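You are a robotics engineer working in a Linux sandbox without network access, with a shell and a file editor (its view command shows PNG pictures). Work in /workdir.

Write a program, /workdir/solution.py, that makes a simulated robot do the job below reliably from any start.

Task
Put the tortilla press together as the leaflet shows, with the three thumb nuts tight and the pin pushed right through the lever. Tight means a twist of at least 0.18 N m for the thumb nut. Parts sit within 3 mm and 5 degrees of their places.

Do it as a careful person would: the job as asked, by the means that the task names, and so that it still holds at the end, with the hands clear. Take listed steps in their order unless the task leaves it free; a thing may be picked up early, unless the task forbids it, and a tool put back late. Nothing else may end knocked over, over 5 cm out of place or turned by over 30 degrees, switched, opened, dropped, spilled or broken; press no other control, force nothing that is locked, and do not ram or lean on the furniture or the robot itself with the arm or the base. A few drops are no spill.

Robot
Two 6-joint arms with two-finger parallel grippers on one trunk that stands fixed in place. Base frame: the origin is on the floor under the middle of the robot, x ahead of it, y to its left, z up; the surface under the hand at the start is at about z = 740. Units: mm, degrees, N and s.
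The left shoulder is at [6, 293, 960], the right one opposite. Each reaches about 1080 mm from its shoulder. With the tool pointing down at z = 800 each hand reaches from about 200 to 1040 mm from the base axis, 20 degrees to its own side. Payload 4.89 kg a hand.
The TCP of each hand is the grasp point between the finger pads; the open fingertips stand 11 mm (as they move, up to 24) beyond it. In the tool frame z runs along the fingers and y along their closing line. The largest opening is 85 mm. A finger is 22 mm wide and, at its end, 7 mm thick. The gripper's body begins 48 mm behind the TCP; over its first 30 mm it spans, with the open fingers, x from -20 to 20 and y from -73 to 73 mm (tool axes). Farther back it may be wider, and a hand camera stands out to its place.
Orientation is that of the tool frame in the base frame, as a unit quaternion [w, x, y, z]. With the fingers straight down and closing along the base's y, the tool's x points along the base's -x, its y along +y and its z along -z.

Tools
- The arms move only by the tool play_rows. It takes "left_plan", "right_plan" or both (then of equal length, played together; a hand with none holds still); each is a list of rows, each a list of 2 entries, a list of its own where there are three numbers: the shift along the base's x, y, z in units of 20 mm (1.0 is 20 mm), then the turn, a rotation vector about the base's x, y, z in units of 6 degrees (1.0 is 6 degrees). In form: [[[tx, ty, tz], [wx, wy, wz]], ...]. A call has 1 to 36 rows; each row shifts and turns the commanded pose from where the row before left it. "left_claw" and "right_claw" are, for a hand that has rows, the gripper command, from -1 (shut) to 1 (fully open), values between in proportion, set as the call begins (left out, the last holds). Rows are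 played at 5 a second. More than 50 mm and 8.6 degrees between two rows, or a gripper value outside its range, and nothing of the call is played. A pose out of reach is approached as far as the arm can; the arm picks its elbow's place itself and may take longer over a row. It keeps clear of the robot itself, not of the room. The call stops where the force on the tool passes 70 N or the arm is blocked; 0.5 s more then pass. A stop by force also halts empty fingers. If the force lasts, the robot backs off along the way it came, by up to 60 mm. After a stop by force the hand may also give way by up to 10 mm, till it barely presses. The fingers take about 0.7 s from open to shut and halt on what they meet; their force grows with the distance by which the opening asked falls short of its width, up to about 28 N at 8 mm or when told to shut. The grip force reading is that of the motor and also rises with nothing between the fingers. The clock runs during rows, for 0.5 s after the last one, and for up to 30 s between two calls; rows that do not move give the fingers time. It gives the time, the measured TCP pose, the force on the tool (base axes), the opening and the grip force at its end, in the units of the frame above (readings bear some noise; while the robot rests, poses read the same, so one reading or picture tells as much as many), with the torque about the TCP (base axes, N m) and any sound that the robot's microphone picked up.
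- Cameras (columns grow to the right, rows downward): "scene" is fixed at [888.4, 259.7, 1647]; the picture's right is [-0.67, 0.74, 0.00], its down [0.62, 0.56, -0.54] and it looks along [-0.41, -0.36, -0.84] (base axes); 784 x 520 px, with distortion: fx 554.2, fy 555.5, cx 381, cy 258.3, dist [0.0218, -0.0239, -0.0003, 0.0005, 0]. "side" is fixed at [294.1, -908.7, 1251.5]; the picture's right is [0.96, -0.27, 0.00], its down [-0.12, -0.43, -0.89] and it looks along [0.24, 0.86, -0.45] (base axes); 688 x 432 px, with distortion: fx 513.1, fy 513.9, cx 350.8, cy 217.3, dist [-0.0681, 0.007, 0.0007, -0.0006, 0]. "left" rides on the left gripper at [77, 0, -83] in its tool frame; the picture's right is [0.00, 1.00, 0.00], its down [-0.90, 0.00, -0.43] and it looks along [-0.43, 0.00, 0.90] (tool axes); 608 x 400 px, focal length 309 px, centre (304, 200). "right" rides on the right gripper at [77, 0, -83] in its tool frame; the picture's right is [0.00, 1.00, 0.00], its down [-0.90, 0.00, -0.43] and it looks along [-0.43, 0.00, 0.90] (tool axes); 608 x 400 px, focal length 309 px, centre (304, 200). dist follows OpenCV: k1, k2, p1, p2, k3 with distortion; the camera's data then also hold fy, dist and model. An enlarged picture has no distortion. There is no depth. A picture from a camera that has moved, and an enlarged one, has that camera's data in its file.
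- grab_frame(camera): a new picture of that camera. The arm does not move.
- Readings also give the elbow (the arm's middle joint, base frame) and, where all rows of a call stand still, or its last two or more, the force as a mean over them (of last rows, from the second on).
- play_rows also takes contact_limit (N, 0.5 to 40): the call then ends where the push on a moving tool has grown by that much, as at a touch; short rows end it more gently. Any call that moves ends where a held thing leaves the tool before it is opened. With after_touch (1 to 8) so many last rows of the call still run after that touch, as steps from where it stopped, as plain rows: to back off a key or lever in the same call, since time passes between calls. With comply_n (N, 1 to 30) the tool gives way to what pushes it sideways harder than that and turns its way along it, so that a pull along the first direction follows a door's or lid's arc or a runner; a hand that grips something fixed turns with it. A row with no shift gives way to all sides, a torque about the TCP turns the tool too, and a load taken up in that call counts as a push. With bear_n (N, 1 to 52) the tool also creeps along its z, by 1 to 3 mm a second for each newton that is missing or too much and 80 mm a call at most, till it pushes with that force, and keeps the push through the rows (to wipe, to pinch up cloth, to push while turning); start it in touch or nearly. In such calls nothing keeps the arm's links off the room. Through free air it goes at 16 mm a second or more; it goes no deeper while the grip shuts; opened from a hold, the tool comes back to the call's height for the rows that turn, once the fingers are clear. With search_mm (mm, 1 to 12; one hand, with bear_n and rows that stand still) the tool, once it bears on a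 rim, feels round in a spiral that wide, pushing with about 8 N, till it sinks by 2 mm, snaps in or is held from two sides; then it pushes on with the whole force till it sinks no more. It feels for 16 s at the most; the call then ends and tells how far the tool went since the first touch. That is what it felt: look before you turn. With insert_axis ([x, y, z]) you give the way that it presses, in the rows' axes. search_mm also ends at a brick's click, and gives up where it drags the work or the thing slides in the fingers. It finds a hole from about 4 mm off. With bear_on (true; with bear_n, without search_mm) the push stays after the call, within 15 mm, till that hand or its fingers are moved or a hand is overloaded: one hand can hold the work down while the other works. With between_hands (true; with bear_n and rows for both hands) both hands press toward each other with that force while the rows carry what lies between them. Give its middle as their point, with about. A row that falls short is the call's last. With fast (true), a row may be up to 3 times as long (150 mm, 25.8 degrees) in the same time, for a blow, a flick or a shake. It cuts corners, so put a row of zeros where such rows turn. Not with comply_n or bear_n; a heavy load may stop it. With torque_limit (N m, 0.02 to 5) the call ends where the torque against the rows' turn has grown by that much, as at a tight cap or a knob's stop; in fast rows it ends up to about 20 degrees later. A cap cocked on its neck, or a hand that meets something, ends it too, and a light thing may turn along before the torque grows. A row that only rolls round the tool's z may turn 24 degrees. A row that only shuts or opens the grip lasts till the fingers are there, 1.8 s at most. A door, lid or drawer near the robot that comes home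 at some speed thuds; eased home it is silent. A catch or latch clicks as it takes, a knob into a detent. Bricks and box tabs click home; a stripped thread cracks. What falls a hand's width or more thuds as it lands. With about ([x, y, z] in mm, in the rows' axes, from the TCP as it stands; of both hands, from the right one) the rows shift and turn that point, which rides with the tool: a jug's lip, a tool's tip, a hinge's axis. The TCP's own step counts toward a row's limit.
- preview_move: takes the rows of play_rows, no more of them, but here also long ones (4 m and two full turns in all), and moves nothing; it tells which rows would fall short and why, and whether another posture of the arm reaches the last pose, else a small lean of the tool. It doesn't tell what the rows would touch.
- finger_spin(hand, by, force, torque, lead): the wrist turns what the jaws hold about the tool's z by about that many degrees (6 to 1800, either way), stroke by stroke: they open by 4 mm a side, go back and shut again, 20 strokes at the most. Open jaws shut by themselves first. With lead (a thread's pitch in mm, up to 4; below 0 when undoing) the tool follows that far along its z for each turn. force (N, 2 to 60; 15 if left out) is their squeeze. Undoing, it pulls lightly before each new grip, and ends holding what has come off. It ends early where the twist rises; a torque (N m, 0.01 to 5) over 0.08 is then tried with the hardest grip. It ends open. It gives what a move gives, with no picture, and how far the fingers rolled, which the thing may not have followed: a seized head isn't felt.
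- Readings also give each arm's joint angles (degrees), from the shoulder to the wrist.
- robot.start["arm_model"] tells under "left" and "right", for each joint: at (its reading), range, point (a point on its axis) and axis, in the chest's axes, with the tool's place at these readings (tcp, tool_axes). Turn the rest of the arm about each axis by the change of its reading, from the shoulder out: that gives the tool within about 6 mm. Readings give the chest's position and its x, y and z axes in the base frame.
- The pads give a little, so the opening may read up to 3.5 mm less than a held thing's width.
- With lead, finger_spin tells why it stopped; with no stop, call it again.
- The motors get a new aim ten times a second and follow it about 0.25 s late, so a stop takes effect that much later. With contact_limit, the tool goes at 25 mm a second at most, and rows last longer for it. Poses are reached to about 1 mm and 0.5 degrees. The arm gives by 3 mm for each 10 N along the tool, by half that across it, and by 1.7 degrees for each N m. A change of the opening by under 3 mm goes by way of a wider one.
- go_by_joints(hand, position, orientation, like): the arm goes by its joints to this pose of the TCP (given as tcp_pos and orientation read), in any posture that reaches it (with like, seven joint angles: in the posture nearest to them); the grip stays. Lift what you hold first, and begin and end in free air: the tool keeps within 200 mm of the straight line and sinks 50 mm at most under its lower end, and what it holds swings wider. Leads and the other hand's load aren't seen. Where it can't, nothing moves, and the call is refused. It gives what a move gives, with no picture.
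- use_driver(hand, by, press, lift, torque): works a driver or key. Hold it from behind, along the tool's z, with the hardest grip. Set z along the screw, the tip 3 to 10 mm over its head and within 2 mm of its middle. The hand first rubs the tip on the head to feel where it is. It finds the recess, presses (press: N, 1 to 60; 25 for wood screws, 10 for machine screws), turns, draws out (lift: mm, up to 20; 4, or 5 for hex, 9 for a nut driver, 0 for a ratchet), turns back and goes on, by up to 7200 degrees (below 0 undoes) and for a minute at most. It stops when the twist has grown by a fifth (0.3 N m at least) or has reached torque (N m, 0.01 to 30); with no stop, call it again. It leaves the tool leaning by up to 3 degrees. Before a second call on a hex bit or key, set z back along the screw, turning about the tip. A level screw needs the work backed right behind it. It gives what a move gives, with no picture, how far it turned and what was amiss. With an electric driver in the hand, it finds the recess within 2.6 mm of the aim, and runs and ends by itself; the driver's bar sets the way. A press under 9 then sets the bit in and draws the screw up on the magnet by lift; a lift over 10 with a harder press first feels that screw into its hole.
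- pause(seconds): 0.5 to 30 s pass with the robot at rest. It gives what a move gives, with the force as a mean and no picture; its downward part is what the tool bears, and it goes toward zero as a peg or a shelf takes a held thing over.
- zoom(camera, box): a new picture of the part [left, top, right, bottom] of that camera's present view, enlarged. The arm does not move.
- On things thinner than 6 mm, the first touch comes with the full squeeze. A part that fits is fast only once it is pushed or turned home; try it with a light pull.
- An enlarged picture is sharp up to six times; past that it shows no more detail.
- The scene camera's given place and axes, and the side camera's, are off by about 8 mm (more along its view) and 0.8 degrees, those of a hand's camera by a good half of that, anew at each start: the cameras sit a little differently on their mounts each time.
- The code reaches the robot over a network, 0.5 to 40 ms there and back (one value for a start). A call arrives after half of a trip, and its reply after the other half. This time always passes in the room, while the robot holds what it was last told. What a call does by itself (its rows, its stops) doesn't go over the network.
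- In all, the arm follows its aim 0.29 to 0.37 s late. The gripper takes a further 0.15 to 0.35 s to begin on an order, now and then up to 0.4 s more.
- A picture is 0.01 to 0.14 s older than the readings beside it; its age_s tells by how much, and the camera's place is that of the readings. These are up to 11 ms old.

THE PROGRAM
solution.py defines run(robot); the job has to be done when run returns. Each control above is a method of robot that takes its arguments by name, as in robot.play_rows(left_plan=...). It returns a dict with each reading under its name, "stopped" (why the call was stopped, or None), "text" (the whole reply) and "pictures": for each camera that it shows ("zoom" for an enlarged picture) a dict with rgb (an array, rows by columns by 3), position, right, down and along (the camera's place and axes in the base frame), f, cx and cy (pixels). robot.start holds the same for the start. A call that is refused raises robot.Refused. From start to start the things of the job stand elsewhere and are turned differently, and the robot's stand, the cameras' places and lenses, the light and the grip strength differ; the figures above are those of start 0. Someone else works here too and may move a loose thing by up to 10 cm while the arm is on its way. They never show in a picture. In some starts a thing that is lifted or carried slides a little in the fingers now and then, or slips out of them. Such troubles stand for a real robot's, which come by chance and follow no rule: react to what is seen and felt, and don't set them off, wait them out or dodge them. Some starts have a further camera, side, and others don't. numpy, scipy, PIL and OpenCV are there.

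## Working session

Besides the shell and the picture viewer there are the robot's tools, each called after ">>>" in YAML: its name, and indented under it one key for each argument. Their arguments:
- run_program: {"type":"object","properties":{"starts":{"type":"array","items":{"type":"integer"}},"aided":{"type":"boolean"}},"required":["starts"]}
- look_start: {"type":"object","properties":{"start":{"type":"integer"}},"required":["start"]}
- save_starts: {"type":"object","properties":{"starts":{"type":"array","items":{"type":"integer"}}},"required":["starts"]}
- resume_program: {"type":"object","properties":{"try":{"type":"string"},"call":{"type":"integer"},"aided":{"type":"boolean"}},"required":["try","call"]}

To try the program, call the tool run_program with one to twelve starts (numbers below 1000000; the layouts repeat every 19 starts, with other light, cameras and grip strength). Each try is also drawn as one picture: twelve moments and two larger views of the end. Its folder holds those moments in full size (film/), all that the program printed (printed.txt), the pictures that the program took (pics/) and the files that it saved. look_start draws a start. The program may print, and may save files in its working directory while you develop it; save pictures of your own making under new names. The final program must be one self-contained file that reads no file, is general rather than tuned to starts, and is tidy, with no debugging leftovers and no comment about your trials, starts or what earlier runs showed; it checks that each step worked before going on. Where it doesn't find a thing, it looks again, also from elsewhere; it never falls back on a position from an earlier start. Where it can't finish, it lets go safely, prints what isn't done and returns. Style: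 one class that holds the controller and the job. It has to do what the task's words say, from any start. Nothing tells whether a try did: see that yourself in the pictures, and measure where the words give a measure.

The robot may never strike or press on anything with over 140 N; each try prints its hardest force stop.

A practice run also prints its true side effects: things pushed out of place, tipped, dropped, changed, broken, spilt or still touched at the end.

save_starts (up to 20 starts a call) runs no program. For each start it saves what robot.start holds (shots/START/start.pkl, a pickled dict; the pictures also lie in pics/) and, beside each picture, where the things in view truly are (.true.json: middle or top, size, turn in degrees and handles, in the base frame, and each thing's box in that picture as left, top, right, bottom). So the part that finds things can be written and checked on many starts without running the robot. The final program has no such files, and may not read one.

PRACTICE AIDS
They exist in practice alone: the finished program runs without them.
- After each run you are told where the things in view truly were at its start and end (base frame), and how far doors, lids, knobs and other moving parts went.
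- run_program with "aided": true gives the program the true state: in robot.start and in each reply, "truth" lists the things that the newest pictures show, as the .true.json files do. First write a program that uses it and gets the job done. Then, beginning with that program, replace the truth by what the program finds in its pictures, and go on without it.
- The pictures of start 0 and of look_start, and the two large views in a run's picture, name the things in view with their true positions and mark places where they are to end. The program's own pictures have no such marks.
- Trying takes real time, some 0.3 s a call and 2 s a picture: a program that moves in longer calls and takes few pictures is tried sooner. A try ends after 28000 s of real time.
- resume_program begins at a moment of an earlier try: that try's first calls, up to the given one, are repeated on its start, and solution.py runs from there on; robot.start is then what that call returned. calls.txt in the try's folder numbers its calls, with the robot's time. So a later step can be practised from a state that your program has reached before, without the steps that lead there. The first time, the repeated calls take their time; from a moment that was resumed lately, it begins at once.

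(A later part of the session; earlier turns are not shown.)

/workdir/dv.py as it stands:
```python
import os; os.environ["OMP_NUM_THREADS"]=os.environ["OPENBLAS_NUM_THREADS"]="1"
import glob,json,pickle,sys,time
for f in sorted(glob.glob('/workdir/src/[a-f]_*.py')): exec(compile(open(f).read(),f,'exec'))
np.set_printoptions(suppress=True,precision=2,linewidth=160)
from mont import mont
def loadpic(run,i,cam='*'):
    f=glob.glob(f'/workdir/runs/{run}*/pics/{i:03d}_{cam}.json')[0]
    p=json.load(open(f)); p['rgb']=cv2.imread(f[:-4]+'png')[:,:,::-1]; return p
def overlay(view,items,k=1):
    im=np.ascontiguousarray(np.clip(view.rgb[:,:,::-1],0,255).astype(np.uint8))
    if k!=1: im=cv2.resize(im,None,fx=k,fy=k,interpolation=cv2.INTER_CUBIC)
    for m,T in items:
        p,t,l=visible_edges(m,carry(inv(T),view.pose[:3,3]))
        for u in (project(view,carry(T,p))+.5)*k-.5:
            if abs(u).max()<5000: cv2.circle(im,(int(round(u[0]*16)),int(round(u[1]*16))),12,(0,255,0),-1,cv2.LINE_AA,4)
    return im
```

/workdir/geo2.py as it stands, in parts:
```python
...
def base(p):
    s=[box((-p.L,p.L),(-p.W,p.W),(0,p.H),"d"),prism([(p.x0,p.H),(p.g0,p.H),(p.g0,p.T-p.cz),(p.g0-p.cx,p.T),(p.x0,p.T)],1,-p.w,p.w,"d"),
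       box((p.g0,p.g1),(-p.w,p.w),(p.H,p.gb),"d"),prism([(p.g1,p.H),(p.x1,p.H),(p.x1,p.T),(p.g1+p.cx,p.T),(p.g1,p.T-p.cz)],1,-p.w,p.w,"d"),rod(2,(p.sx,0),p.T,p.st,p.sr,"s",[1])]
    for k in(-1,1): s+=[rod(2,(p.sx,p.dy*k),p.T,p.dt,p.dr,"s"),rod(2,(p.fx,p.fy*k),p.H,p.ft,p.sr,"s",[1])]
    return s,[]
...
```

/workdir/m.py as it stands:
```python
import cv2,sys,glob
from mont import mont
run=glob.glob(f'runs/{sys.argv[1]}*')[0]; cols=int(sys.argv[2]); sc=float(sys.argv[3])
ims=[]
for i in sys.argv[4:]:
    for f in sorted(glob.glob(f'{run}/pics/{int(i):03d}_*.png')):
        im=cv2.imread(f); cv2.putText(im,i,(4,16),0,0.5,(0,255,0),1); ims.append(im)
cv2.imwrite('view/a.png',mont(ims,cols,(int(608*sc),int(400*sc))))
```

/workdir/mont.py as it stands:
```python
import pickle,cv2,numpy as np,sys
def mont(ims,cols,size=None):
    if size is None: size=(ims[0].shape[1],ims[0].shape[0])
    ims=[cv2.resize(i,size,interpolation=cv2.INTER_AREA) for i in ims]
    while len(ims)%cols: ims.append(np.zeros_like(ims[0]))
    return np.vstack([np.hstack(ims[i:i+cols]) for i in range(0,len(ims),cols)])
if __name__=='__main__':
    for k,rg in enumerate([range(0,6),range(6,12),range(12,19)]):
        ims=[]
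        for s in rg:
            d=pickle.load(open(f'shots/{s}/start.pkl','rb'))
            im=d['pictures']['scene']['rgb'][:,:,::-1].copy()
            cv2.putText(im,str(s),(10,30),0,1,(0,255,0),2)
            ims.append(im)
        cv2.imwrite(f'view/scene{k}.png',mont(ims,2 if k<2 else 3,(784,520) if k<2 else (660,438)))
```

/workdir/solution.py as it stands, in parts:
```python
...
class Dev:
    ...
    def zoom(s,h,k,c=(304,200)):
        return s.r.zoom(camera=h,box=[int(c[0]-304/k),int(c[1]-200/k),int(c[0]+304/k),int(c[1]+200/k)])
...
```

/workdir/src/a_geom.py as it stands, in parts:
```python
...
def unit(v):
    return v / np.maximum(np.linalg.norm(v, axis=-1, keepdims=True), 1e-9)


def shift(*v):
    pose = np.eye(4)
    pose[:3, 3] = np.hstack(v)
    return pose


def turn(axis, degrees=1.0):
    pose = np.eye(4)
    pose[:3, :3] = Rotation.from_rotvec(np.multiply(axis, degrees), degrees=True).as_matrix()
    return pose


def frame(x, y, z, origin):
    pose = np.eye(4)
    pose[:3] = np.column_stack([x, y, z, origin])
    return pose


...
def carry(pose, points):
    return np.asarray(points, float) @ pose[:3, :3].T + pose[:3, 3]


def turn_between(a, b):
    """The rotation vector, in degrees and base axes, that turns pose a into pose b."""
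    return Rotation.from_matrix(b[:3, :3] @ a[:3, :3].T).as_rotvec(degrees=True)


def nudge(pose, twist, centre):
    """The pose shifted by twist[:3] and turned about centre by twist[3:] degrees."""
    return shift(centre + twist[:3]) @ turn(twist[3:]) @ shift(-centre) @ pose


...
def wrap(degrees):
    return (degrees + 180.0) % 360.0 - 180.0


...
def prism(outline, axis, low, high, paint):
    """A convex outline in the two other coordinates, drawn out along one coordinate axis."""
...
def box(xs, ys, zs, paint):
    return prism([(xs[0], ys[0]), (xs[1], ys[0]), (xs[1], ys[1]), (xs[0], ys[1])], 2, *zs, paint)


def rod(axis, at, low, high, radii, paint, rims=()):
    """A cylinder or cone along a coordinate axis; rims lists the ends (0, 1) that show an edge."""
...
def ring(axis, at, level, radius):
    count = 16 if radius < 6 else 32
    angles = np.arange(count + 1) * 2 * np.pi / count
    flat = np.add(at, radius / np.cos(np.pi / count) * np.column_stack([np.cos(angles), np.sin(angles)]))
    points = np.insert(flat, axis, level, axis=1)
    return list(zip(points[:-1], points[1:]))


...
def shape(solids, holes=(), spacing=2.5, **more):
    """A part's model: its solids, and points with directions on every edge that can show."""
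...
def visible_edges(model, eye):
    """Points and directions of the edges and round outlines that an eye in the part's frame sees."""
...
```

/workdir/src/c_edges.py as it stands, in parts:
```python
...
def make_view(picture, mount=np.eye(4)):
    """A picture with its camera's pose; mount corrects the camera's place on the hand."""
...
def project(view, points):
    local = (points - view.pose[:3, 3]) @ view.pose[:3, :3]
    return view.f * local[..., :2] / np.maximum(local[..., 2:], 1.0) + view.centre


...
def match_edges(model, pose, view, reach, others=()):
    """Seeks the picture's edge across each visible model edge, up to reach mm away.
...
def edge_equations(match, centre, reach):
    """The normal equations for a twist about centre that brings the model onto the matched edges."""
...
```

>>> run_program:
  starts: [1]
  aided: true

```text
start 1: the program ran to its end; ended at 47 s after 44 calls; force stops 0; side effects: none; picture: runs/004_start1/film.png
truly, at the start (base frame, mm): tortilla press base middle [499.0, -22.0, 773.0], turned -91.0 degrees; pressing plate middle [429.0, 208.0, 774.0], turned -92.0 degrees; hinge block middle [591.0, 203.0, 754.0], turned -92.0 degrees; lever fork middle [620.0, -270.0, 788.0], turned -96.0 degrees; press lever middle [496.0, -371.0, 759.0], turned -96.0 degrees; lever pin middle [546.0, -250.0, 766.0], turned 174.0 degrees; thumb nut middle [476.0, -205.0, 756.0], turned 84.0 degrees; thumb nut middle [517.0, -321.0, 756.0], turned -80.0 degrees; thumb nut middle [420.0, -250.0, 756.0], turned 27.0 degrees; plain parts board middle [476.0, 206.0, 744.0], turned -92.0 degrees; notched parts board middle [503.0, -283.0, 753.0], turned -96.0 degrees; press leaflet middle [823.0, -67.0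, 873.0], turned -99.0 degrees
truly, at the end (base frame, mm): tortilla press base middle [499.0, -22.0, 773.0], turned -91.0 degrees; pressing plate middle [429.0, 208.0, 774.0], turned -92.0 degrees; hinge block middle [591.0, 203.0, 754.0], turned -92.0 degrees; lever fork middle [620.0, -270.0, 788.0], turned -96.0 degrees; press lever middle [496.0, -371.0, 759.0], turned -96.0 degrees; lever pin middle [546.0, -250.0, 766.0], turned 174.0 degrees; thumb nut middle [476.0, -205.0, 756.0], turned 84.0 degrees; thumb nut middle [517.0, -321.0, 756.0], turned -80.0 degrees; thumb nut middle [420.0, -250.0, 756.0], turned 27.0 degrees; press leaflet middle [823.0, -67.0, 873.0], turned -99.0 degrees; notched parts board middle [503.0, -283.0, 753.0], turned -96.0 degrees; plain parts board middle [476.0, 206.0, 744.0], turned -92.0 degrees
. -60. 900.] err [-0.1  1.  -0.1] [ 0.07  0.47 -0.13] None [0.2, 0.5, -0.3] 85.1 9.2
rel [0, 0, 0] (0, 0, 0) -> [0.2 0.  0. ] [0. 0. 0.] 10.0 [0.8, -0.3, -0.5] 85.1 0.0
rel [0, 0, 0] (0, 0, 0) -> [0. 0. 0.] [0. 0. 0.] 10.9 [-0.5, 0.2, 0.6] 85.1 0.0
rel [0.5, 0, 0] (0, 0, 0) -> [ 0.6 -0.6  0.1] [0. 0. 0.] 11.7 [-0.4, -0.1, -0.1] 85.1 0.1
rel [0.5, 0, 0] (0, 0, 0) -> [0. 0. 0.] [0. 0. 0.] 12.6 [0.9, 0.9, -0.3] 85.1 0.0
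rel [0.5, 0, 0] (0, 0, 0) -> [0.6 0.6 0.3] [0. 0. 0.] 13.4 [-0.6, 0.1, 0.3] 85.1 0.1
rel [-0.5, 0, 0] (0, 0, 0) -> [-0.1  0.  -0.1] [0. 0. 0.] 14.3 [-0.3, 0.3, 0.2] 85.1 0.0
rel [-0.5, 0, 0] (0, 0, 0) -> [-0.5 -0.8 -0.2] [0. 0. 0.] 15.2 [-0.4, -0.7, -0.1] 85.1 0.1
rel [-0.5, 0, 0] (0, 0, 0) -> [-0.7  0.9  0. ] [0. 0. 0.] 16.0 [0.2, -0.2, -0.9] 85.1 0.0
rel [0, 0, -5] (0, 0, 0) -> [ 0.  -0.1 -5.4] [0. 0. 0.] 16.9 [0.5, 0.6, -0.7] 85.1 0.0
rel [0, 0, -5] (0, 0, 0) -> [ 0.   0.  -4.9] [0. 0. 0.] 17.7 [-0.2, -0.2, 0.8] 85.1 0.0
rel [0, 0, -5] (0, 0, 0) -> [ 0.1  0.  -4.9] [0. 0. 0.] 18.6 [0.8, -0.7, -0.1] 85.1 0.0
rel [0, 0, -5] (0, 0, 0) -> [-0.1 -0.2 -4.9] [0. 0. 0.] 19.4 [0.4, 0.1, -0.4] 85.1 0.0
rel [0, 0, -5] (0, 0, 0) -> [-0.3 -0.1 -5.2] [0. 0. 0.] 20.3 [0.2, 0.6, 0.9] 85.1 0.0
rel [0, 0, 25] (0, 0, 0) -> [-0.6 -0.9 24.9] [ 0.12 -0.1  -0.  ] 21.2 [0.4, 0.8, 0.5] 85.1 0.0
rel [0, 0, 25] (0, 0, 0) -> [ 0.1  0.  25.2] [0. 0. 0.] 22.0 [-0.6, 0.3, 0.2] 85.1 0.0
rel [0, 0, -25] (0, 0, 0) -> [  0.6   0.4 -24.8] [-0.12  0.1   0.  ] 23.7 [0.8, 0.6, 0.3] 85.1 0.0
rel [0, 0, -25] (0, 0, 0) -> [  0.2   0.3 -25.4] [0. 0. 0.] 25.3 [0.4, 1.0, 0.2] 85.1 0.0
rel [0, 0, 0] [0, 0, 0.5] -> [0.  0.  0.1] [0.12 0.01 0.57] 26.2 [0.5, -0.6, 0.0] 85.1 0.1
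rel [0, 0, 0] [0, 0, 0.5] -> [ 0.   0.  -0.1] [-0.11 -0.01  0.47] 27.1 [0.4, -0.5, 0.2] 85.1 0.0
right go [ 600. -150. 1000.] err [-0.2  0.5 -1.3] [0.32 0.16 0.08] None [-1.2, -0.1, 0.1] 85.1 29.7
left go [ 520.  200. 1040.] err [-0.8 -0.3 -0.6] [ 0.   -0.16 -0.16] None [-0.5, 0.0, -1.2] 84.9 32.8
left go [ 600.    70.6 1081.5] err [0.4 0.6 1. ] [ 0.34  0.18 -0.01] None [-0.5, -0.6, 0.4] 84.9 35.0
rel [0, 0, 0] (0, 0, 0) -> [0. 0. 0.] [0. 0. 0.] 36.7 [-0.4, 0.3, 0.5] 85.1 0.1
rel [0, 0, 0] (0, 0, 0) -> [0. 0. 0.] [0. 0. 0.] 39.3 [-0.3, -0.1, 0.2] 42.5 0.0
rel [0, 0, 0] (0, 0, 0) -> [0. 0. 0.] [0. 0. 0.] 41.4 [1.0, 0.2, 0.1] 30.4 0.1
rel [0, 0, 0] (0, 0, 0) -> [0. 0. 0.] [0. 0. 0.] 43.7 [0.2, -1.8, -0.2] 0.2 28.0
right go [ 599.7 -149.4  998.7] err [ 0.3 -1.1  0.9] [-0.11  0.11  0.  ] None [0.1, -0.4, 0.0] 0.2 46.9
```

```bash
cd /workdir; head -8 runs/004*/printed.txt; ls runs/004*/pics/*.png | xargs -n1 basename | tr '\n' ' '; python3 m.py 004 3 1 32 35 38 44 33 39 
```

```text
right go [ 500. -200.  950.] err [-0.7  0.5 -0.6] [-0.21 -0.25 -0.24] None [-0.2, 0.1, 0.2] 85.1 2.5
right go [ 500. -200.  950.] err [ 0.5 -0.8 -0.4] [0.21 0.25 0.33] None [-0.6, -0.1, 0.2] 85.1 3.4
right go [ 500. -200.  950.] err [-0.3  0.3  0.6] [ 0.02 -0.23 -0.13] None [0.1, -0.2, -0.7] 85.1 4.3
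right go [ 500. -200.  950.] err [ 0.6 -0.5  0.4] [ 0.01 -0.11 -0.13] None [-0.2, 0.5, 0.7] 85.1 5.1
right go [450. -60. 900.] err [-0.8  0.2 -0.5] [-0.04  0.46 -0.13] None [-0.8, -0.5, -1.0] 85.1 6.6
right go [450. -60. 900.] err [ 0.1 -0.6  1. ] [-0.23 -0.02  0.44] None [0.3, 0.0, 0.5] 85.1 7.4
right go [450. -60. 900.] err [ 0.1 -0.5 -0.1] [ 0.26 -0.32 -0.13] None [0.0, 0.6, 0.4] 85.1 8.3
right go [450. -60. 900.] err [-0.1  1.  -0.1] [ 0.07  0.47 -0.13] None [0.2, 0.5, -0.3] 85.1 9.2
000_left.png 000_right.png 000_scene.png 000_side.png 038_zoom.png 039_right.png 042_zoom.png 043_right.png 045_zoom.png 046_right.png 048_zoom.png 049_right.png 052_zoom.png 
```

View /workdir/view/a.png

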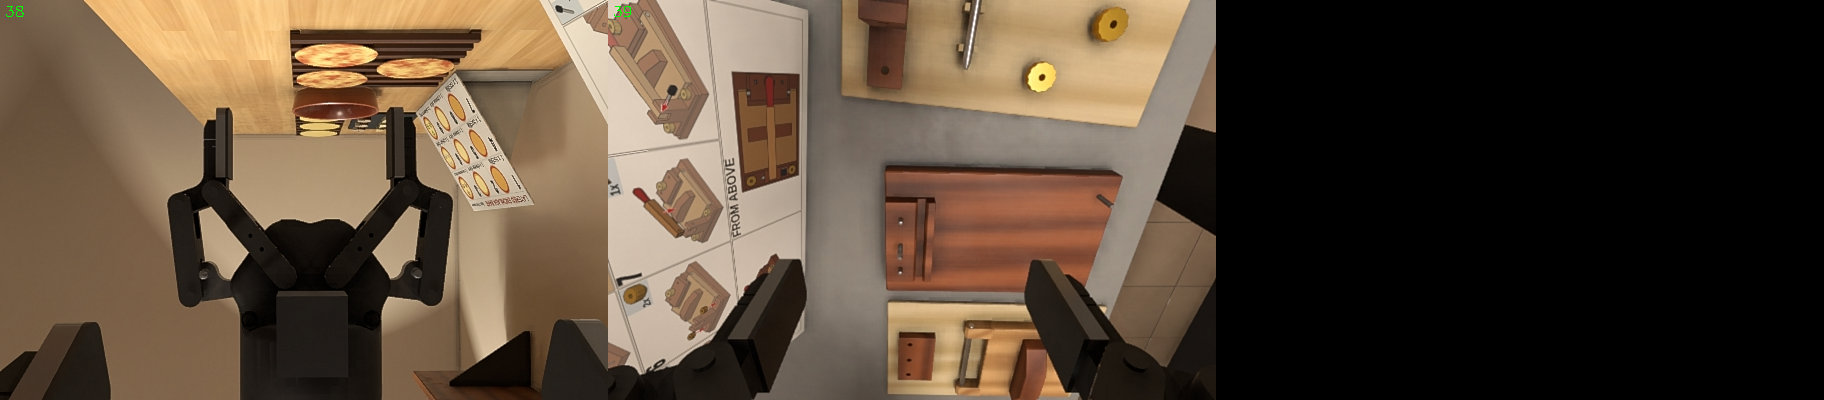

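```bash
cd /workdir; python3 m.py 004 3 1 45 48 52 43 46 49; python3 -c "
import json
for i in (38,45,52): print(json.load(open(f'runs/004_start1/pics/0{i}_zoom.json')))"
```

```text
{'position': [599.7, 180.7, 1053.7], 'right': [1.0, 0.0007, -0.0048], 'down': [0.0048, -0.0366, 0.9993], 'along': [0.0005, -0.9993, -0.0366], 'f': 617.5, 'cx': 304.0, 'cy': 200.0, 'age_s': 0.047}
{'position': [599.6, 180.7, 1053.7], 'right': [1.0, 0.0008, -0.0048], 'down': [0.0048, -0.0366, 0.9993], 'along': [0.0006, -0.9993, -0.0366], 'f': 617.5, 'cx': 304.0, 'cy': 200.0, 'age_s': 0.029}
{'position': [599.6, 180.7, 1053.7], 'right': [1.0, 0.0008, -0.0048], 'down': [0.0048, -0.0366, 0.9993], 'along': [0.0006, -0.9993, -0.0366], 'f': 617.5, 'cx': 304.0, 'cy': 200.0, 'age_s': 0.034}
```

View /workdir/view/a.png

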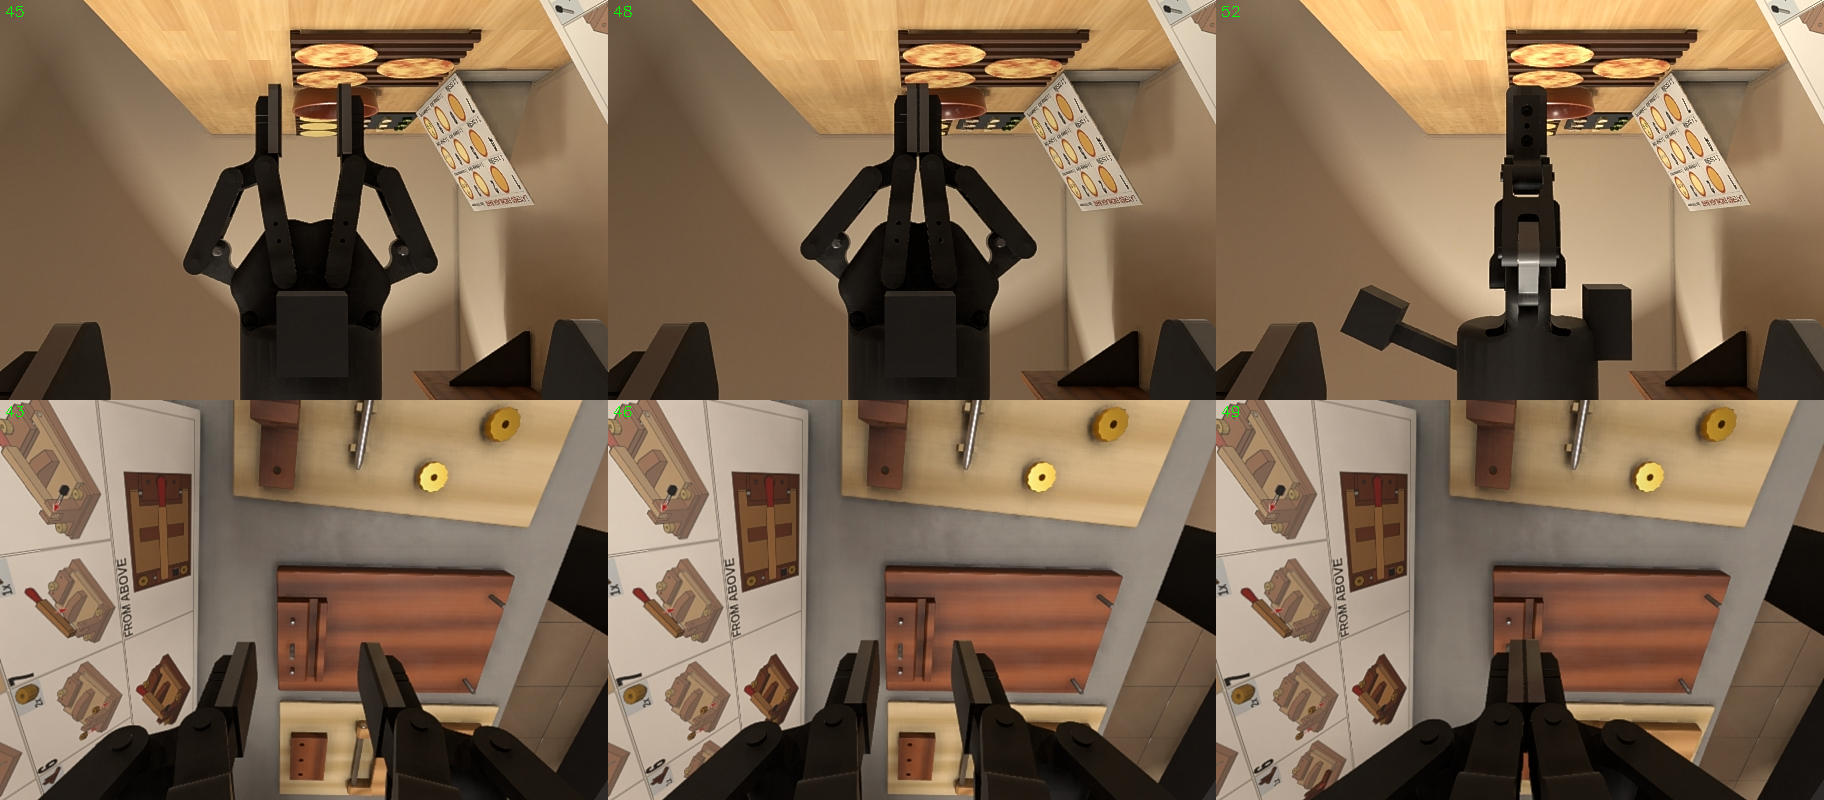

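```bash
cd /workdir; cat > src/b_models.py <<'E'

# ---------------------------------------------------------------- the parts
# The press's frame: x runs from the fork to the hinge, z up, the origin under the base's middle.

def base_shape():
    solids = [box((-132.4, 132.4), (-85, 85), (0, 25), "dark"),
              prism([(76.5, 25), (86.7, 25), (86.7, 38.3), (84.2, 40.8), (76.5, 40.8)], 1, -55, 55, "dark"),
              box((86.7, 96), (-55, 55), (25, 30.5), "dark"),
              prism([(96, 25), (131.4, 25), (131.4, 40.8), (98.5, 40.8), (96, 38.3)], 1, -55, 55, "dark"),
              rod(2, (114.5, 0), 40.8, 66.2, 2.95, "steel", [1])]
    for side in (-1, 1):
        solids += [rod(2, (114.5, 34.1 * side), 40.8, 47, 3, "steel"),
                   rod(2, (-111, 60.2 * side), 25, 49.7, 2.95, "steel", [1])]
    return shape(solids)


def plate_shape():
    ridge = [(-59.3, 18.5), (59.3, 18.5), (59.3, 37.6), (23.9, 52.6), (-23.9, 52.6), (-59.3, 37.6)]
    ear = [(75.5, 0), (108.2, 0), (112.2, 4), (112.2, 14.5), (108.2, 18.5), (75.5, 18.5)]
    return shape([box((-75, 75.5), (-75.6, 75.6), (0, 18.5), "light"), prism(ridge, 0, -2.3, 27.5, "dark"),
                  prism(ear, 1, -75.6, -56.6, "light"), prism(ear, 1, 56.6, 75.6, "light"),
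                  rod(1, (103.2, 10), -56.6, 56.6, 4, "steel")])


def block_shape():
    holes = [ring(2, (10.45, y), z, 3.95) for y in (-34.1, 0, 34.1) for z in (-6, 6)]
    return shape([box((-27.5, 27.5), (-48, 48), (-6, 6), "dark")], holes)


def fork_shape():
    solids = [box((-17, 17), (-76, 76), (0, 11.6), "dark"), box((-17, 17), (-24, 24), (11.6, 51.8), "dark"),
              box((-17, 17), (-24, -12), (51.8, 80), "dark"), box((-17, 17), (12, 24), (51.8, 80), "dark")]
    holes = [ring(2, (0, y), z, 4) for y in (-60.3, 60.3) for z in (0, 11.6)]
    return shape(solids, holes + [ring(1, (0, 64.3), y, 4.7) for y in (-24, -12, 12, 24)])


def lever_shape():
    solids = [box((-123, 59), (-10.9, 10.9), (-10.9, 10.9), "light"), rod(0, (0, 0), 59, 72, 8.1, "red"),
              rod(0, (0, 0), 72, 104, (8.1, 10.7), "red"), rod(0, (0, 0), 104, 116, 10.7, "red"),
              rod(0, (0, 0), 116, 123.5, (10.7, 5), "red", [1])]
    return shape(solids, [ring(1, (-112, 0), y, 4.8) for y in (-10.9, 10.9)])


def pin_shape():
    return shape([rod(0, (0, 0), -19.5, 0, 9.4, "black", [0, 1]), rod(0, (0, 0), 0, 51.7, 4, "steel"),
                  rod(0, (0, 0), 51.7, 58.4, (4, 1.9), "steel", [1])], spacing=1.5)


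def nut_shape():
    return shape([rod(2, (0, 0), -8.5, 8.5, 13.2, "brass", [0, 1])], [ring(2, (0, 0), z, 3.3) for z in (-8.5, 8.5)])


PARTS = {"base": base_shape(), "plate": plate_shape(), "block": block_shape(), "fork": fork_shape(),
         "lever": lever_shape(), "pin": pin_shape(), "nut": nut_shape()}


# ---------------------------------------------------------------- the hand

CAMERA = frame(Y, unit(np.array([-0.9027, 0, -0.4303])), unit(np.array([-0.4303, 0, 0.9027])), (77, 0, -83))
DOWN = turn(Y, 180)


def tip_reach(gap):
    """How far the fingertips stand beyond the TCP at this opening."""
    return np.sqrt(57.5 ** 2 - (gap / 2 - 5.7) ** 2) - 33


@functools.cache
def hand_shape(gap):
    """The gripper, its camera and the wrist in the tool's frame, at an opening in whole mm."""
    pad, tip = gap / 2, tip_reach(gap)
    out, back = 64 + 0.09 * gap, -63 - 0.3 * gap
    solids = [box((-20, 20), (-42, 42), (-100, -48), "black"), box((-40, 40), (-40, 40), (-200, -100), "black"),
              box((-56, -29), (-18, 18), (-124, -83), "black")]
    for outline, width in (([(pad, tip), (pad + 7.5, tip), (pad + 7.5, tip - 7), (pad, tip - 7)], 11),
                           ([(pad, tip - 6), (pad + 13.5, tip - 6), (pad + 13.5, tip - 39), (pad, tip - 39)], 11),
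                           ([(pad, tip - 37), (pad + 14, tip - 37), (pad + 32, tip - 46), (out, back),
                             (out - 4, back - 8), (8, -90)], 14),
                           ([(pad, tip - 42), (pad + 14, tip - 42), (20, -80), (7, -85)], 18)):
        solids += [prism(np.multiply(outline, (side, 1)), 0, -width, width, "black") for side in (-1, 1)]
    seen = list(solids)
    solids += [box((40, 102), (-16, 16), (-126, -82), "black"), box((-62, 62), (-62, 62), (-310, -190), "black")]
    return shape(solids, spacing=4, in_view=seen)

E
sed -i '1i import functools' src/a_geom.py
cat >> src/c_edges.py <<'E'

def stiffness(spreads, axes=np.eye(3)):
    """How firmly a pose is believed, from its spreads along (mm) and about (degrees) these axes."""
    both = np.kron(np.eye(2), axes)
    return both @ np.diag(1 / np.square(spreads, dtype=float)) @ both.T


def twist_between(a, b, point):
    """The twist about a point of the part that leads from its pose a to its pose b."""
    return np.r_[carry(b, point) - carry(a, point), turn_between(a, b)]


def fit(model, guess, views, reaches, belief, others=(), start=None):
    """Draws the model onto the pictures' edges, seeking them less far away in each round."""
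    pose = guess if start is None else start
    for reach in reaches:
        centre = carry(pose, model.middle)
        left, right = belief.copy(), belief @ twist_between(pose, guess, model.middle)
        for view in views:
            match = match_edges(model, pose, view, reach, others)
            if match:
                terms = edge_equations(match, centre, reach)
                left, right = left + terms[0], right + terms[1]
        pose = nudge(pose, np.linalg.solve(left, right), centre)
    return pose


def support(model, pose, views, others=()):
    """The share of the model's visible edges that the pictures bear out."""
    matches = [m for m in (match_edges(model, pose, view, 2.0, others) for view in views) if m]
    good = sum(np.sum(m.weight * np.exp(-0.5 * (m.miss / (0.35 + 0.5 / m.scale)) ** 2)) for m in matches)
    return good / (sum(len(m.miss) for m in matches) + 10)


def fit_mount(model, pose, views, belief):
    """Fits one still part and the camera's place on the hand together, from views all round it."""
    mount = np.eye(4)
    for reach in (12, 10, 8, 6, 5, 4, 3, 2, 2, 1.5, 1, 1, 1):
        centre = carry(pose, model.middle)
        left, right = np.zeros((12, 12)), np.zeros(12)
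        left[:6, :6], left[6:, 6:] = belief, stiffness([1, 1, 1, 0.15, 0.15, 0.15])
        right[6:] = left[6:, 6:] @ twist_between(mount, np.eye(4), np.zeros(3)) / 10
        for view in views:
            view.pose = view.told @ mount
            match = match_edges(model, pose, view, reach)
            if match:
                axes = view.pose[:3, :3]
                camera = np.kron(np.eye(2), axes)
                camera[:3, 3:] = np.radians(np.cross(axes.T, centre - view.pose[:3, 3]).T)
                both = np.hstack([np.eye(6), -camera])
                terms = edge_equations(match, centre, reach)
                left, right = left + both.T @ terms[0] @ both, right + both.T @ terms[1]
        step = np.linalg.solve(left, right)
        pose, mount = nudge(pose, step[:6], centre), mount @ shift(step[6:9]) @ turn(step[9:])
    for view in views:
        view.pose = view.told @ mount
    return pose, mount

E
cat > t1.py <<'E'
from dv import *
for off in (0,.5,1):
  for idx in ([4,5,6,8,9,10,12,13,14,18,19,20,26,27,28],[4,8,12,18,26],[5,6,9,10,13,14,19,20,27,28],[4,12,18]):
    views=[make_view(loadpic('003',i)) for i in idx]
    for v in views: v.centre+=.5-off
    t=time.time()
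    T,m=fit_mount(PARTS['base'],shift(495,-20,740)@turn(Z,-2),views,stiffness([10,10,10,.01,.01,3]))
    print(off,len(idx),T[:3,3],turn_between(np.eye(4),T),m[:3,3],turn_between(np.eye(4),m),round(support(PARTS['base'],T,views),3),round(time.time()-t,1))
E
python3 t1.py
```

```text
0 15 [498.39 -23.06 739.9 ] [-0.15 -0.14 -1.11] [-2.29 -1.37 -2.47] [-0.24  0.44 -0.3 ] 0.785 1.4
0 5 [498.35 -22.98 739.71] [-0.03 -0.04 -1.16] [-2.49 -1.   -2.29] [-0.23  0.52 -0.23] 0.783 0.5
0 10 [498.37 -23.03 740.03] [-0.13 -0.12 -1.1 ] [-2.17 -1.25 -2.5 ] [-0.22  0.41 -0.32] 0.845 1.0
0 3 [498.29 -22.9  739.95] [ 0.03  0.   -0.98] [-2.07  0.07 -2.35] [-0.05  0.47 -0.37] 0.794 0.3
0.5 15 [498.38 -23.04 739.98] [-0.15 -0.12 -1.08] [-2.28 -1.22 -2.48] [-0.19  0.4  -0.33] 0.812 1.5
0.5 5 [498.36 -22.97 739.74] [-0.04 -0.06 -1.12] [-2.53 -1.11 -2.31] [-0.16  0.44 -0.25] 0.784 0.6
0.5 10 [498.38 -23.04 740.03] [-0.15 -0.13 -1.08] [-2.22 -1.28 -2.51] [-0.2   0.39 -0.34] 0.846 1.2
0.5 3 [498.3  -22.92 739.91] [ 0.   -0.01 -0.98] [-2.2  -0.37 -2.32] [-0.04  0.4  -0.37] 0.796 0.3
1 15 [498.37 -23.02 740.02] [-0.15 -0.12 -1.06] [-2.32 -1.32 -2.45] [-0.17  0.38 -0.37] 0.798 1.7
1 5 [498.36 -22.96 739.76] [-0.05 -0.07 -1.09] [-2.56 -1.23 -2.32] [-0.1   0.36 -0.28] 0.785 0.4
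1 10 [498.39 -23.04 740.03] [-0.16 -0.14 -1.06] [-2.27 -1.33 -2.52] [-0.18  0.38 -0.36] 0.847 0.8
1 3 [498.32 -22.94 739.85] [-0.02 -0.03 -0.99] [-2.3  -0.91 -2.28] [-0.04  0.33 -0.36] 0.798 0.3
```

```bash
cd /workdir; python3 - <<'E'
s=open('src/c_edges.py').read()
s=s.replace("def fit_mount(model, pose, views, belief):","def fit_mount(model, guess, views, belief):").replace("    mount = np.eye(4)\n    for reach in (12","    pose, mount = guess, np.eye(4)\n    for reach in (12")
s=s.replace("""        right[6:] = left[6:, 6:] @ twist_between(mount, np.eye(4), np.zeros(3)) / 10
""","""        right[:6] = belief @ twist_between(pose, guess, model.middle)
""")
open('src/c_edges.py','w').write(s)
E
cat > src/e_arm.py <<'E'

# ---------------------------------------------------------------- the arms

JOINTS = (0, 1, 3, 4, 5, 6)


def arm_chain(model, chest):
    """An arm's six turning joints in the base frame, at the readings of the start."""
    pick = {key: np.array(model[key], float)[list(JOINTS)] for key in ("at", "range", "point", "axis")}
    axes = Rotation.from_matrix(np.transpose(model["tool_axes"])).as_matrix()
    return SimpleNamespace(at=pick["at"], range=pick["range"], points=carry(chest, pick["point"]),
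                           axes=unit(pick["axis"] @ chest[:3, :3].T), tool=chest @ frame(*axes.T, model["tcp"]))


def forward(chain, angles):
    """The tool's pose at these joint angles, and a point on and the axis of each joint."""
    turns = Rotation.from_rotvec(chain.axes * (angles - chain.at)[:, None], degrees=True).as_matrix()
    pose, points, axes = np.eye(4), [], []
    for rotation, point, axis in zip(turns, chain.points, chain.axes):
        points.append(carry(pose, point))
        axes.append(pose[:3, :3] @ axis)
        pose = pose @ frame(*rotation.T, point - rotation @ point)
    return pose @ chain.tool, np.array(points), np.array(axes)


def joints_for(chain, goal):
    """Joint angles, in the start's posture, that reach the goal well within their ranges; else None."""
    angles = chain.at.copy()
    spin = turn_between(chain.tool, goal)[2]
    angles[5] += spin * chain.axes[5, 2]
    for _ in range(40):
        pose, points, axes = forward(chain, angles)
        miss = twist_between(pose, goal, np.zeros(3))
        if np.abs(miss).max() < 0.05:
            angles[5] = wrap(angles[5])
            room = min((angles - chain.range[:, 0]).min(), (chain.range[:, 1] - angles).min())
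            return angles if room > 6 and angles[2] > 20 and 25 < angles[4] < 155 else None
        step = np.linalg.lstsq(np.vstack([np.radians(np.cross(axes, pose[:3, 3] - points)).T, axes.T]), miss)[0]
        angles += step / max(1.0, np.abs(step).max() / 25)
    return None


def rows_along(poses, mm=45.0, degrees=8.0):
    """The rows of play_rows that lead through these poses."""
    rows = []
    for a, b in zip(poses, poses[1:]):
        way, spin = b[:3, 3] - a[:3, 3], turn_between(a, b)
        count = int(max(1, np.ceil(np.linalg.norm(way) / mm), np.ceil(np.linalg.norm(spin) / degrees)))
        rows += [[(way / count / 20).tolist(), (spin / count / 6).tolist()]] * count
    return rows

E
cat > src/g_ctl.py <<'E'

STILL = [[0, 0, 0], [0, 0, 0]]


class PressBuilder:
    def __init__(self, robot):
        self.robot = robot
        self.reading = robot.start
        chest = frame(*np.array(robot.start["chest axes"]), robot.start["chest position"])
        self.chain = {hand: arm_chain(robot.start["arm_model"][hand], chest) for hand in ("left", "right")}
        self.mount = {hand: np.eye(4) for hand in self.chain}
        self.bias = {hand: np.zeros(6) for hand in self.chain}
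        self.table = 740.0

    # ------------------------------------------------------------ readings and moves

    def read_pose(self, hand):
        w, x, y, z = self.reading[hand + "_orientation"]
        return frame(*Rotation.from_quat([x, y, z, w]).as_matrix().T, self.reading[hand + "_tcp_pos"])

    def tool(self, hand):
        """The tool's pose, with the reading's offset from the hand camera's place taken out."""
        pose = self.read_pose(hand)
        return nudge(pose, self.bias[hand], pose[:3, 3])

    def gap(self, hand):
        return self.reading[hand + "_finger_gap"]

    def play(self, hand, rows, gap=None, **options):
        """Plays rows for one hand; gap is the opening to ask for. Tells why it stopped early, if it did."""
        if gap is not None:
            options[hand + "_claw"] = float(np.clip(gap / 42.5 - 1, -1, 1))
        for first in range(0, len(rows), 36):
            self.reading = self.robot.play_rows(**{hand + "_plan": rows[first:first + 36]}, **options)
            if self.reading["stopped"]:
                break
        return self.reading["stopped"]

    def move(self, hand, *poses, gap=None, mm=45.0, degrees=8.0, **options):
        return self.play(hand, rows_along([self.tool(hand), *poses], mm, degrees), gap, **options)

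    def travel(self, hand, goal, over=0.0, gap=None):
        """Goes to the goal by way of the height over, turning the wrist the way that its joints allow."""
        here, chain = self.tool(hand), self.chain[hand]
        start = np.array(self.reading[hand + "_joint angles"])[list(JOINTS)]
        end = joints_for(chain, goal)
        level = max(over, min(here[2, 3], goal[2, 3]))
        a, b = (shift(0, 0, max(0, level - pose[2, 3])) @ pose for pose in (here, goal))
        path = [a] if a[2, 3] > here[2, 3] + 1 else []
        parts = int(np.abs(end - start).max() // 60) + 1
        for share in np.arange(1, parts) / parts:
            between = forward(chain, start + share * (end - start))[0]
            between[:3, 3] = a[:3, 3] + share * (b[:3, 3] - a[:3, 3])
            path.append(between)
        path += [b, goal] if b[2, 3] > goal[2, 3] + 1 else [goal]
        return self.move(hand, *path, gap=gap)

    def settle(self, hand, goal, way=-Z, within=0.25):
        """Comes to the goal along way, always from the same side, so that the joints' play drops out."""
        radial = unit((goal[:3, 3] - self.chain[hand].points[0]) * [1, 1, 0])
        aside = np.r_[2.5 * np.cross(Z, radial), 0.8 * radial + 1.2 * Z]
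        for _ in range(4):
            back = shift(-8 * way) @ goal
            self.move(hand, nudge(back, aside, back[:3, 3]), back, goal)
            miss = twist_between(self.tool(hand), goal, np.zeros(3))
            log('  settle', miss)
            if np.linalg.norm(miss[:3]) < within and np.linalg.norm(miss[3:]) < 0.2:
                break

    # ------------------------------------------------------------ looking

    def picture(self, hand, points=None):
        """A view from the hand's camera, enlarged round these points if any are given."""
        box = None
        if points is not None:
            lens = self.robot.start["pictures"][hand] if 'pictures' in self.robot.start and hand in self.robot.start["pictures"] else dict(f=308.7)
            size = np.array([608, 400])
            whole = SimpleNamespace(pose=self.tool(hand) @ CAMERA @ self.mount[hand], f=lens["f"], centre=size / 2)
            pixels = np.clip(project(whole, points), 0, size)
            share = max(((np.ptp(pixels, axis=0) + 30) / size).max(), 0.2)
            if share < 0.85:
                corner = np.clip((pixels.min(0) + pixels.max(0) - share * size) / 2, 0, size * (1 - share))
                box = [int(v) for v in (*corner, *(corner + share * size))]
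        reply = self.robot.zoom(camera=hand, box=box) if box else self.robot.grab_frame(camera=hand)
        self.truth_seen(reply)
        view = make_view(reply["pictures"]["zoom" if box else hand], self.mount[hand])
        view.tool = view.told @ inv(CAMERA)
        view.blockers = [(hand_shape(round(self.gap(hand))).in_view, view.tool)]
        self.bias[hand] = twist_between(self.read_pose(hand), view.tool, np.zeros(3))
        return view

    @staticmethod
    def viewpoint(target, yaw, pitch, distance):
        """The tool pose from which the camera looks at the target, pitch degrees off straight down."""
        camera = turn(Z, yaw) @ turn(Y, 25.5 - pitch) @ DOWN @ CAMERA
        camera[:3, 3] = target - distance * camera[:3, 2]
        return camera @ inv(CAMERA)

    def calibrate(self, hand):
        views, middle = [], carry(self.base, (0, 0, 30))
        side = 1 if hand == "right" else -1
        for yaw, pitch, distance in ((0, 10, 400), (80, 35, 330), (0, 35, 260), (-80, 30, 300), (-20, 5, 240)):
            self.travel(hand, self.viewpoint(middle, side * yaw, pitch, distance), gap=85)
            views.append(self.picture(hand, carry(self.base, PARTS["base"].corners)))
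        self.base, self.mount[hand] = fit_mount(PARTS["base"], self.base, views, stiffness([20, 20, 5, .01, .01, 5]))
        log('calibrated', hand, show(self.base), show(self.mount[hand]), support(PARTS["base"], self.base, views))

    def park(self, hand):
        side = 1 if hand == "left" else -1
        self.travel(hand, shift(480, 480 * side, 1050) @ DOWN, over=950, gap=85)
E
cat > src/x_dev.py <<'E'

import pickle, os
np.set_printoptions(suppress=True, precision=2, linewidth=160)
def log(*a): print(*[round(float(x), 2) if isinstance(x, (float, np.floating)) else x for x in a])
def show(T): return f"{T[:3,3].round(2)}{turn_between(np.eye(4), T).round(2)}"
def overlay(view,items,k=1):
    im=np.ascontiguousarray(np.clip(view.rgb[:,:,::-1],0,255).astype(np.uint8))
    for m,T in items:
        p,t,l=visible_edges(m,carry(inv(T),view.pose[:3,3]))
        for u in project(view,carry(T,p)):
            if abs(u).max()<5000: cv2.circle(im,(int(round(u[0]*16)),int(round(u[1]*16))),12,(0,255,0),-1,cv2.LINE_AA,4)
    return im
COUNT=[0]
def save(tag,views,items):
    for v in views:
        COUNT[0]+=1; cv2.imwrite(f'ov_{COUNT[0]:03d}_{tag}.jpg',overlay(v,items))
E
cat > exp3.py <<'E'

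def truth_seen(self,r): pass
PressBuilder.truth_seen=truth_seen
def grasp(tip,approach,closing,width):
    z=np.array(approach,float); y=np.array(closing,float)
    return frame(np.cross(y,z),y,z,np.array(tip)-z*tip_reach(width))
def F(s,h): return np.array(s.reading[h+'_contact_force']),s.reading[h+'_finger_gap'],s.reading[h+'_gripper_force'],s.reading['clock']
def look(s,h,name,T,yaw):
    M=PARTS[name]; vs=[]
    for dy,pitch in ((-25,25),(25,25)):
        s.travel(h,s.viewpoint(carry(T,M.middle),yaw+dy,pitch,260),over=930)
        vs.append(s.picture(h,carry(T,M.corners)))
    T2=fit(M,T,vs,(6,4,3,2,1.5,1,1),stiffness([10,10,5,2,2,5] if name!='nut' else [10,10,5,1,1,.1]))
    log('look',name,show(T2),support(M,T2,vs)); save(name,vs,[(M,T2)])
    return T2
def pick(s,h,name,T,G,w,margin=14):
    goal=T@G
    s.travel(h,shift(0,0,50)@goal,gap=w+margin); s.settle(h,shift(0,0,30)@goal,within=.5)
    s.move(h,goal,mm=15); log(' at grasp',twist_between(s.tool(h),goal,np.zeros(3)),F(s,h))
    held=inv(s.tool(h))@T
    s.play(h,[STILL]*2,gap=0); log(' shut',F(s,h))
    s.move(h,shift(0,0,15)@goal,mm=8); s.move(h,shift(0,0,70)@goal); log(' lifted',F(s,h))
    return inhand(s,h,name,held)
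def inhand(s,h,name,held):
    M=PARTS[name]; v=s.picture(h,carry(s.tool(h)@held,M.corners)); T0=v.tool@held
    T=fit(M,T0,[v],(4,3,2,1.5,1,1),stiffness([2,1,1,.5,2,.5] if name!='nut' else [2,1,.5,.5,1,.1],v.tool[:3,:3])); h2=inv(v.tool)@T
    log(' inhand',name,twist_between(held,h2,M.middle),support(M,T,[v]),'centre',carry(h2,M.middle)); save('held'+name,[v],[(M,T)])
    return h2
def put(s,h,name,held,seat,hover):
    goal=s.base@seat@inv(held)
    s.travel(h,shift(0,0,hover+10)@goal,over=goal[2,3]+hover+40)
    held=inhand(s,h,name,held); goal=s.base@seat@inv(held)
    s.settle(h,shift(0,0,hover)@goal)
    v=s.picture(h); save('hover'+name,[v],[(PARTS[name],v.tool@held),(PARTS['base'],s.base)])
    here=s.tool(h); r=s.move(h,shift(0,0,-hover-3)@here,mm=1.5,contact_limit=6)
    log(' down',r,twist_between(goal,s.tool(h),np.zeros(3)),F(s,h))
    return goal
def release(s,h,w):
    s.play(h,[STILL]*2,gap=w+8); s.move(h,shift(0,0,60)@s.tool(h),mm=20)
def dump(s): pickle.dump({k:v for k,v in vars(s).items() if k in('mount','bias','base','chain')},open('state.pkl','wb'))
def run(robot):
    s=PressBuilder(robot)
    s.base=shift(499,-22,740)@turn(Z,-1)
    s.park('left'); s.calibrate('right'); s.park('right'); s.calibrate('left'); dump(s)
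    h='left'
    T=look(s,h,'plate',shift(429,208,748)@turn(Z,-2)@shift(-18.5,0,0),-60)
    held=pick(s,h,'plate',T,grasp((12.6,0,24),-Z,X,30),30)
    put(s,h,'plate',held,shift(-11.85,0,25),20); release(s,h,30)
    T=look(s,h,'block',shift(591,203,754)@turn(Z,-2),-60)
    held=pick(s,h,'block',T,grasp((0,0,-3.5),-Z,X,55),55)
    put(s,h,'block',held,shift(104.05,0,46.8),29); release(s,h,55)
    s.park(h); h='right'
    T=look(s,h,'nut',shift(476,-205,756.5),0)
    held=pick(s,h,'nut',T,grasp((0,0,-4),-Z,Y,26),26)
    put(s,h,'nut',held,shift(114.5,0,74.7),4)
    s.picture(h)
E
cat > mk.sh <<'E'
cat src/[a-h]_*.py src/x_dev.py "$@" > solution.py
E
sh mk.sh exp3.py; python3 -c "import solution"
```

```text
(no output)
```

>>> run_program:
  starts: [1]
  aided: true

```text
start 1: the program ran to its end; ended at 129 s after 94 calls; force stops 0; side effects: press nut is still touched; picture: runs/005_start1/film.png
truly, at the start (base frame, mm): tortilla press base middle [499.0, -22.0, 773.0], turned -91.0 degrees; pressing plate middle [429.0, 208.0, 774.0], turned -92.0 degrees; hinge block middle [591.0, 203.0, 754.0], turned -92.0 degrees; lever fork middle [620.0, -270.0, 788.0], turned -96.0 degrees; press lever middle [496.0, -371.0, 759.0], turned -96.0 degrees; lever pin middle [546.0, -250.0, 766.0], turned 174.0 degrees; thumb nut middle [476.0, -205.0, 756.0], turned 84.0 degrees; thumb nut middle [517.0, -321.0, 756.0], turned -80.0 degrees; thumb nut middle [420.0, -250.0, 756.0], turned 27.0 degrees; plain parts board middle [476.0, 206.0, 744.0], turned -92.0 degrees; notched parts board middle [503.0, -283.0, 753.0], turned -96.0 degrees; press leaflet middle [823.0, -67.0, 873.0], turned -99.0 degrees
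truly, at the end (base frame, mm): tortilla press base middle [499.0, -22.0, 773.0], turned -91.0 degrees; pressing plate middle [505.0, -23.0, 791.0], turned -91.0 degrees; hinge block middle [593.0, 202.0, 754.0], turned -92.0 degrees; lever fork middle [620.0, -270.0, 788.0], turned -96.0 degrees; press lever middle [496.0, -371.0, 759.0], turned -96.0 degrees; lever pin middle [546.0, -250.0, 766.0], turned 174.0 degrees; thumb nut middle [613.0, -27.0, 816.0], turned 82.0 degrees; thumb nut middle [517.0, -321.0, 756.0], turned -80.0 degrees; thumb nut middle [420.0, -250.0, 756.0], turned 27.0 degrees; press leaflet middle [823.0, -67.0, 873.0], turned -99.0 degrees; plain parts board middle [476.0, 206.0, 744.0], turned -92.0 degrees; notched parts board middle [503.0, -283.0, 753.0], turned -96.0 degrees
   0.19]
  settle [ 0.24 -0.81  0.76 -0.08  0.21  0.03]
  settle [-0.06  0.39 -1.34 -0.16 -0.03 -0.3 ]
  settle [ 0.54 -0.51  0.96  0.16 -0.2   0.19]
 down stopped in row 11 (left hand): the force on the tool changed by as much as was asked; the commanded pose now lies on the row's line, as far along as the tool got [-0.32  0.87  7.4  -0.2   0.2   0.06] (array([ 0.2, -0.7, -4.5]), 29.9, 37.3, 66.9)
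look block [591.03 203.34 755.1 ][-0.68  0.1  -2.82] 0.75
  settle [ 0.02  0.    0.22  0.3  -0.1  -0.25]
  settle [-0.08  0.2  -0.28 -0.1   0.15 -0.09]
  settle [-0.28 -0.3   0.62  0.14 -0.1   0.15]
  settle [-0.18  0.1  -0.18 -0.18  0.07 -0.25]
 at grasp [ 0.12 -0.3   0.42 -0.18  0.07  0.23] (array([0.1, 0.6, 0.1]), 69.7, 0.1, 83.7)
 shut (array([0.5, 0.6, 0.1]), 55.2, 37.9, 86.0)
 lifted (array([ 0.5,  0.2, -0.5]), 51.0, 1.8, 88.1)
 inhand block [-0.9  -0.3   0.77  0.04 -2.25 -0.22] 0.21 centre [-1.25 -0.18 17.06]
 inhand block [ 0.3  -0.98  0.31  0.01  0.15 -0.1 ] 0.08 centre [-0.95 -1.15 17.37]
  settle [ 1.    0.53  1.27 -0.27  0.11  0.03]
  settle [-1.2  -0.87 -0.43  0.22 -0.06  0.03]
  settle [ 0.9   0.03 -0.03 -0.1   0.27  0.04]
  settle [-0.6   0.53 -0.03 -0.19 -0.29 -0.3 ]
 down stopped in row 5 (left hand): the force on the tool changed by as much as was asked; the commanded pose now lies on the row's line, as far along as the tool got [ 1.07  0.7  25.64  0.18  0.29  0.31] (array([-1.7,  0.3,  0. ]), 0.0, 31.1, 97.0)
look nut [ 476.02 -205.76  757.25][ 1.39 -1.52 -0.  ] 0.63
  settle [-0.4  -0.79  0.03  0.13  0.19 -0.15]
  settle [ 0.5   0.61 -0.57 -0.44  0.18  0.07]
  settle [-0.5  -0.79 -0.47  0.25 -0.5   0.07]
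  settle [-0.3   0.31  0.23  0.02  0.3  -0.03]
 at grasp [ 0.6  -0.09  0.43  0.02  0.19 -0.04] (array([ 0.6,  0.6, -0.1]), 40.7, 0.0, 116.4)
 shut (array([ 0.7, -0.7, -0.6]), 27.4, 38.0, 118.0)
 lifted (array([-0.8, -1.4, -0.3]), 27.4, 37.5, 120.2)
 inhand nut [ 0.35  0.31 -0.63  0.9   0.84  0.  ] 0.52 centre [-0.2   0.24 19.  ]
 inhand nut [ 0.35 -0.01 -0.27  0.52  1.63  0.  ] 0.59 centre [ 0.15  0.23 18.73]
  settle [ 0.25 -0.34 -0.11  0.23  0.16 -0.15]
  settle [-0.35  0.26  0.69 -0.12 -0.07 -0.05]
  settle [ 0.55 -0.54 -0.31 -0.13 -0.19  0.3 ]
  settle [-0.25  0.06 -0.21  0.11  0.27  0.08]
 down stopped in row 5 (right hand): the force on the tool changed by as much as was asked; the commanded pose now lies on the row's line, as far along as the tool got [ 0.14 -0.58  1.59  0.01 -0.08 -0.11] (array([-0.4,  0.1,  1.8]), 27.4, 37.6, 129.3)
```

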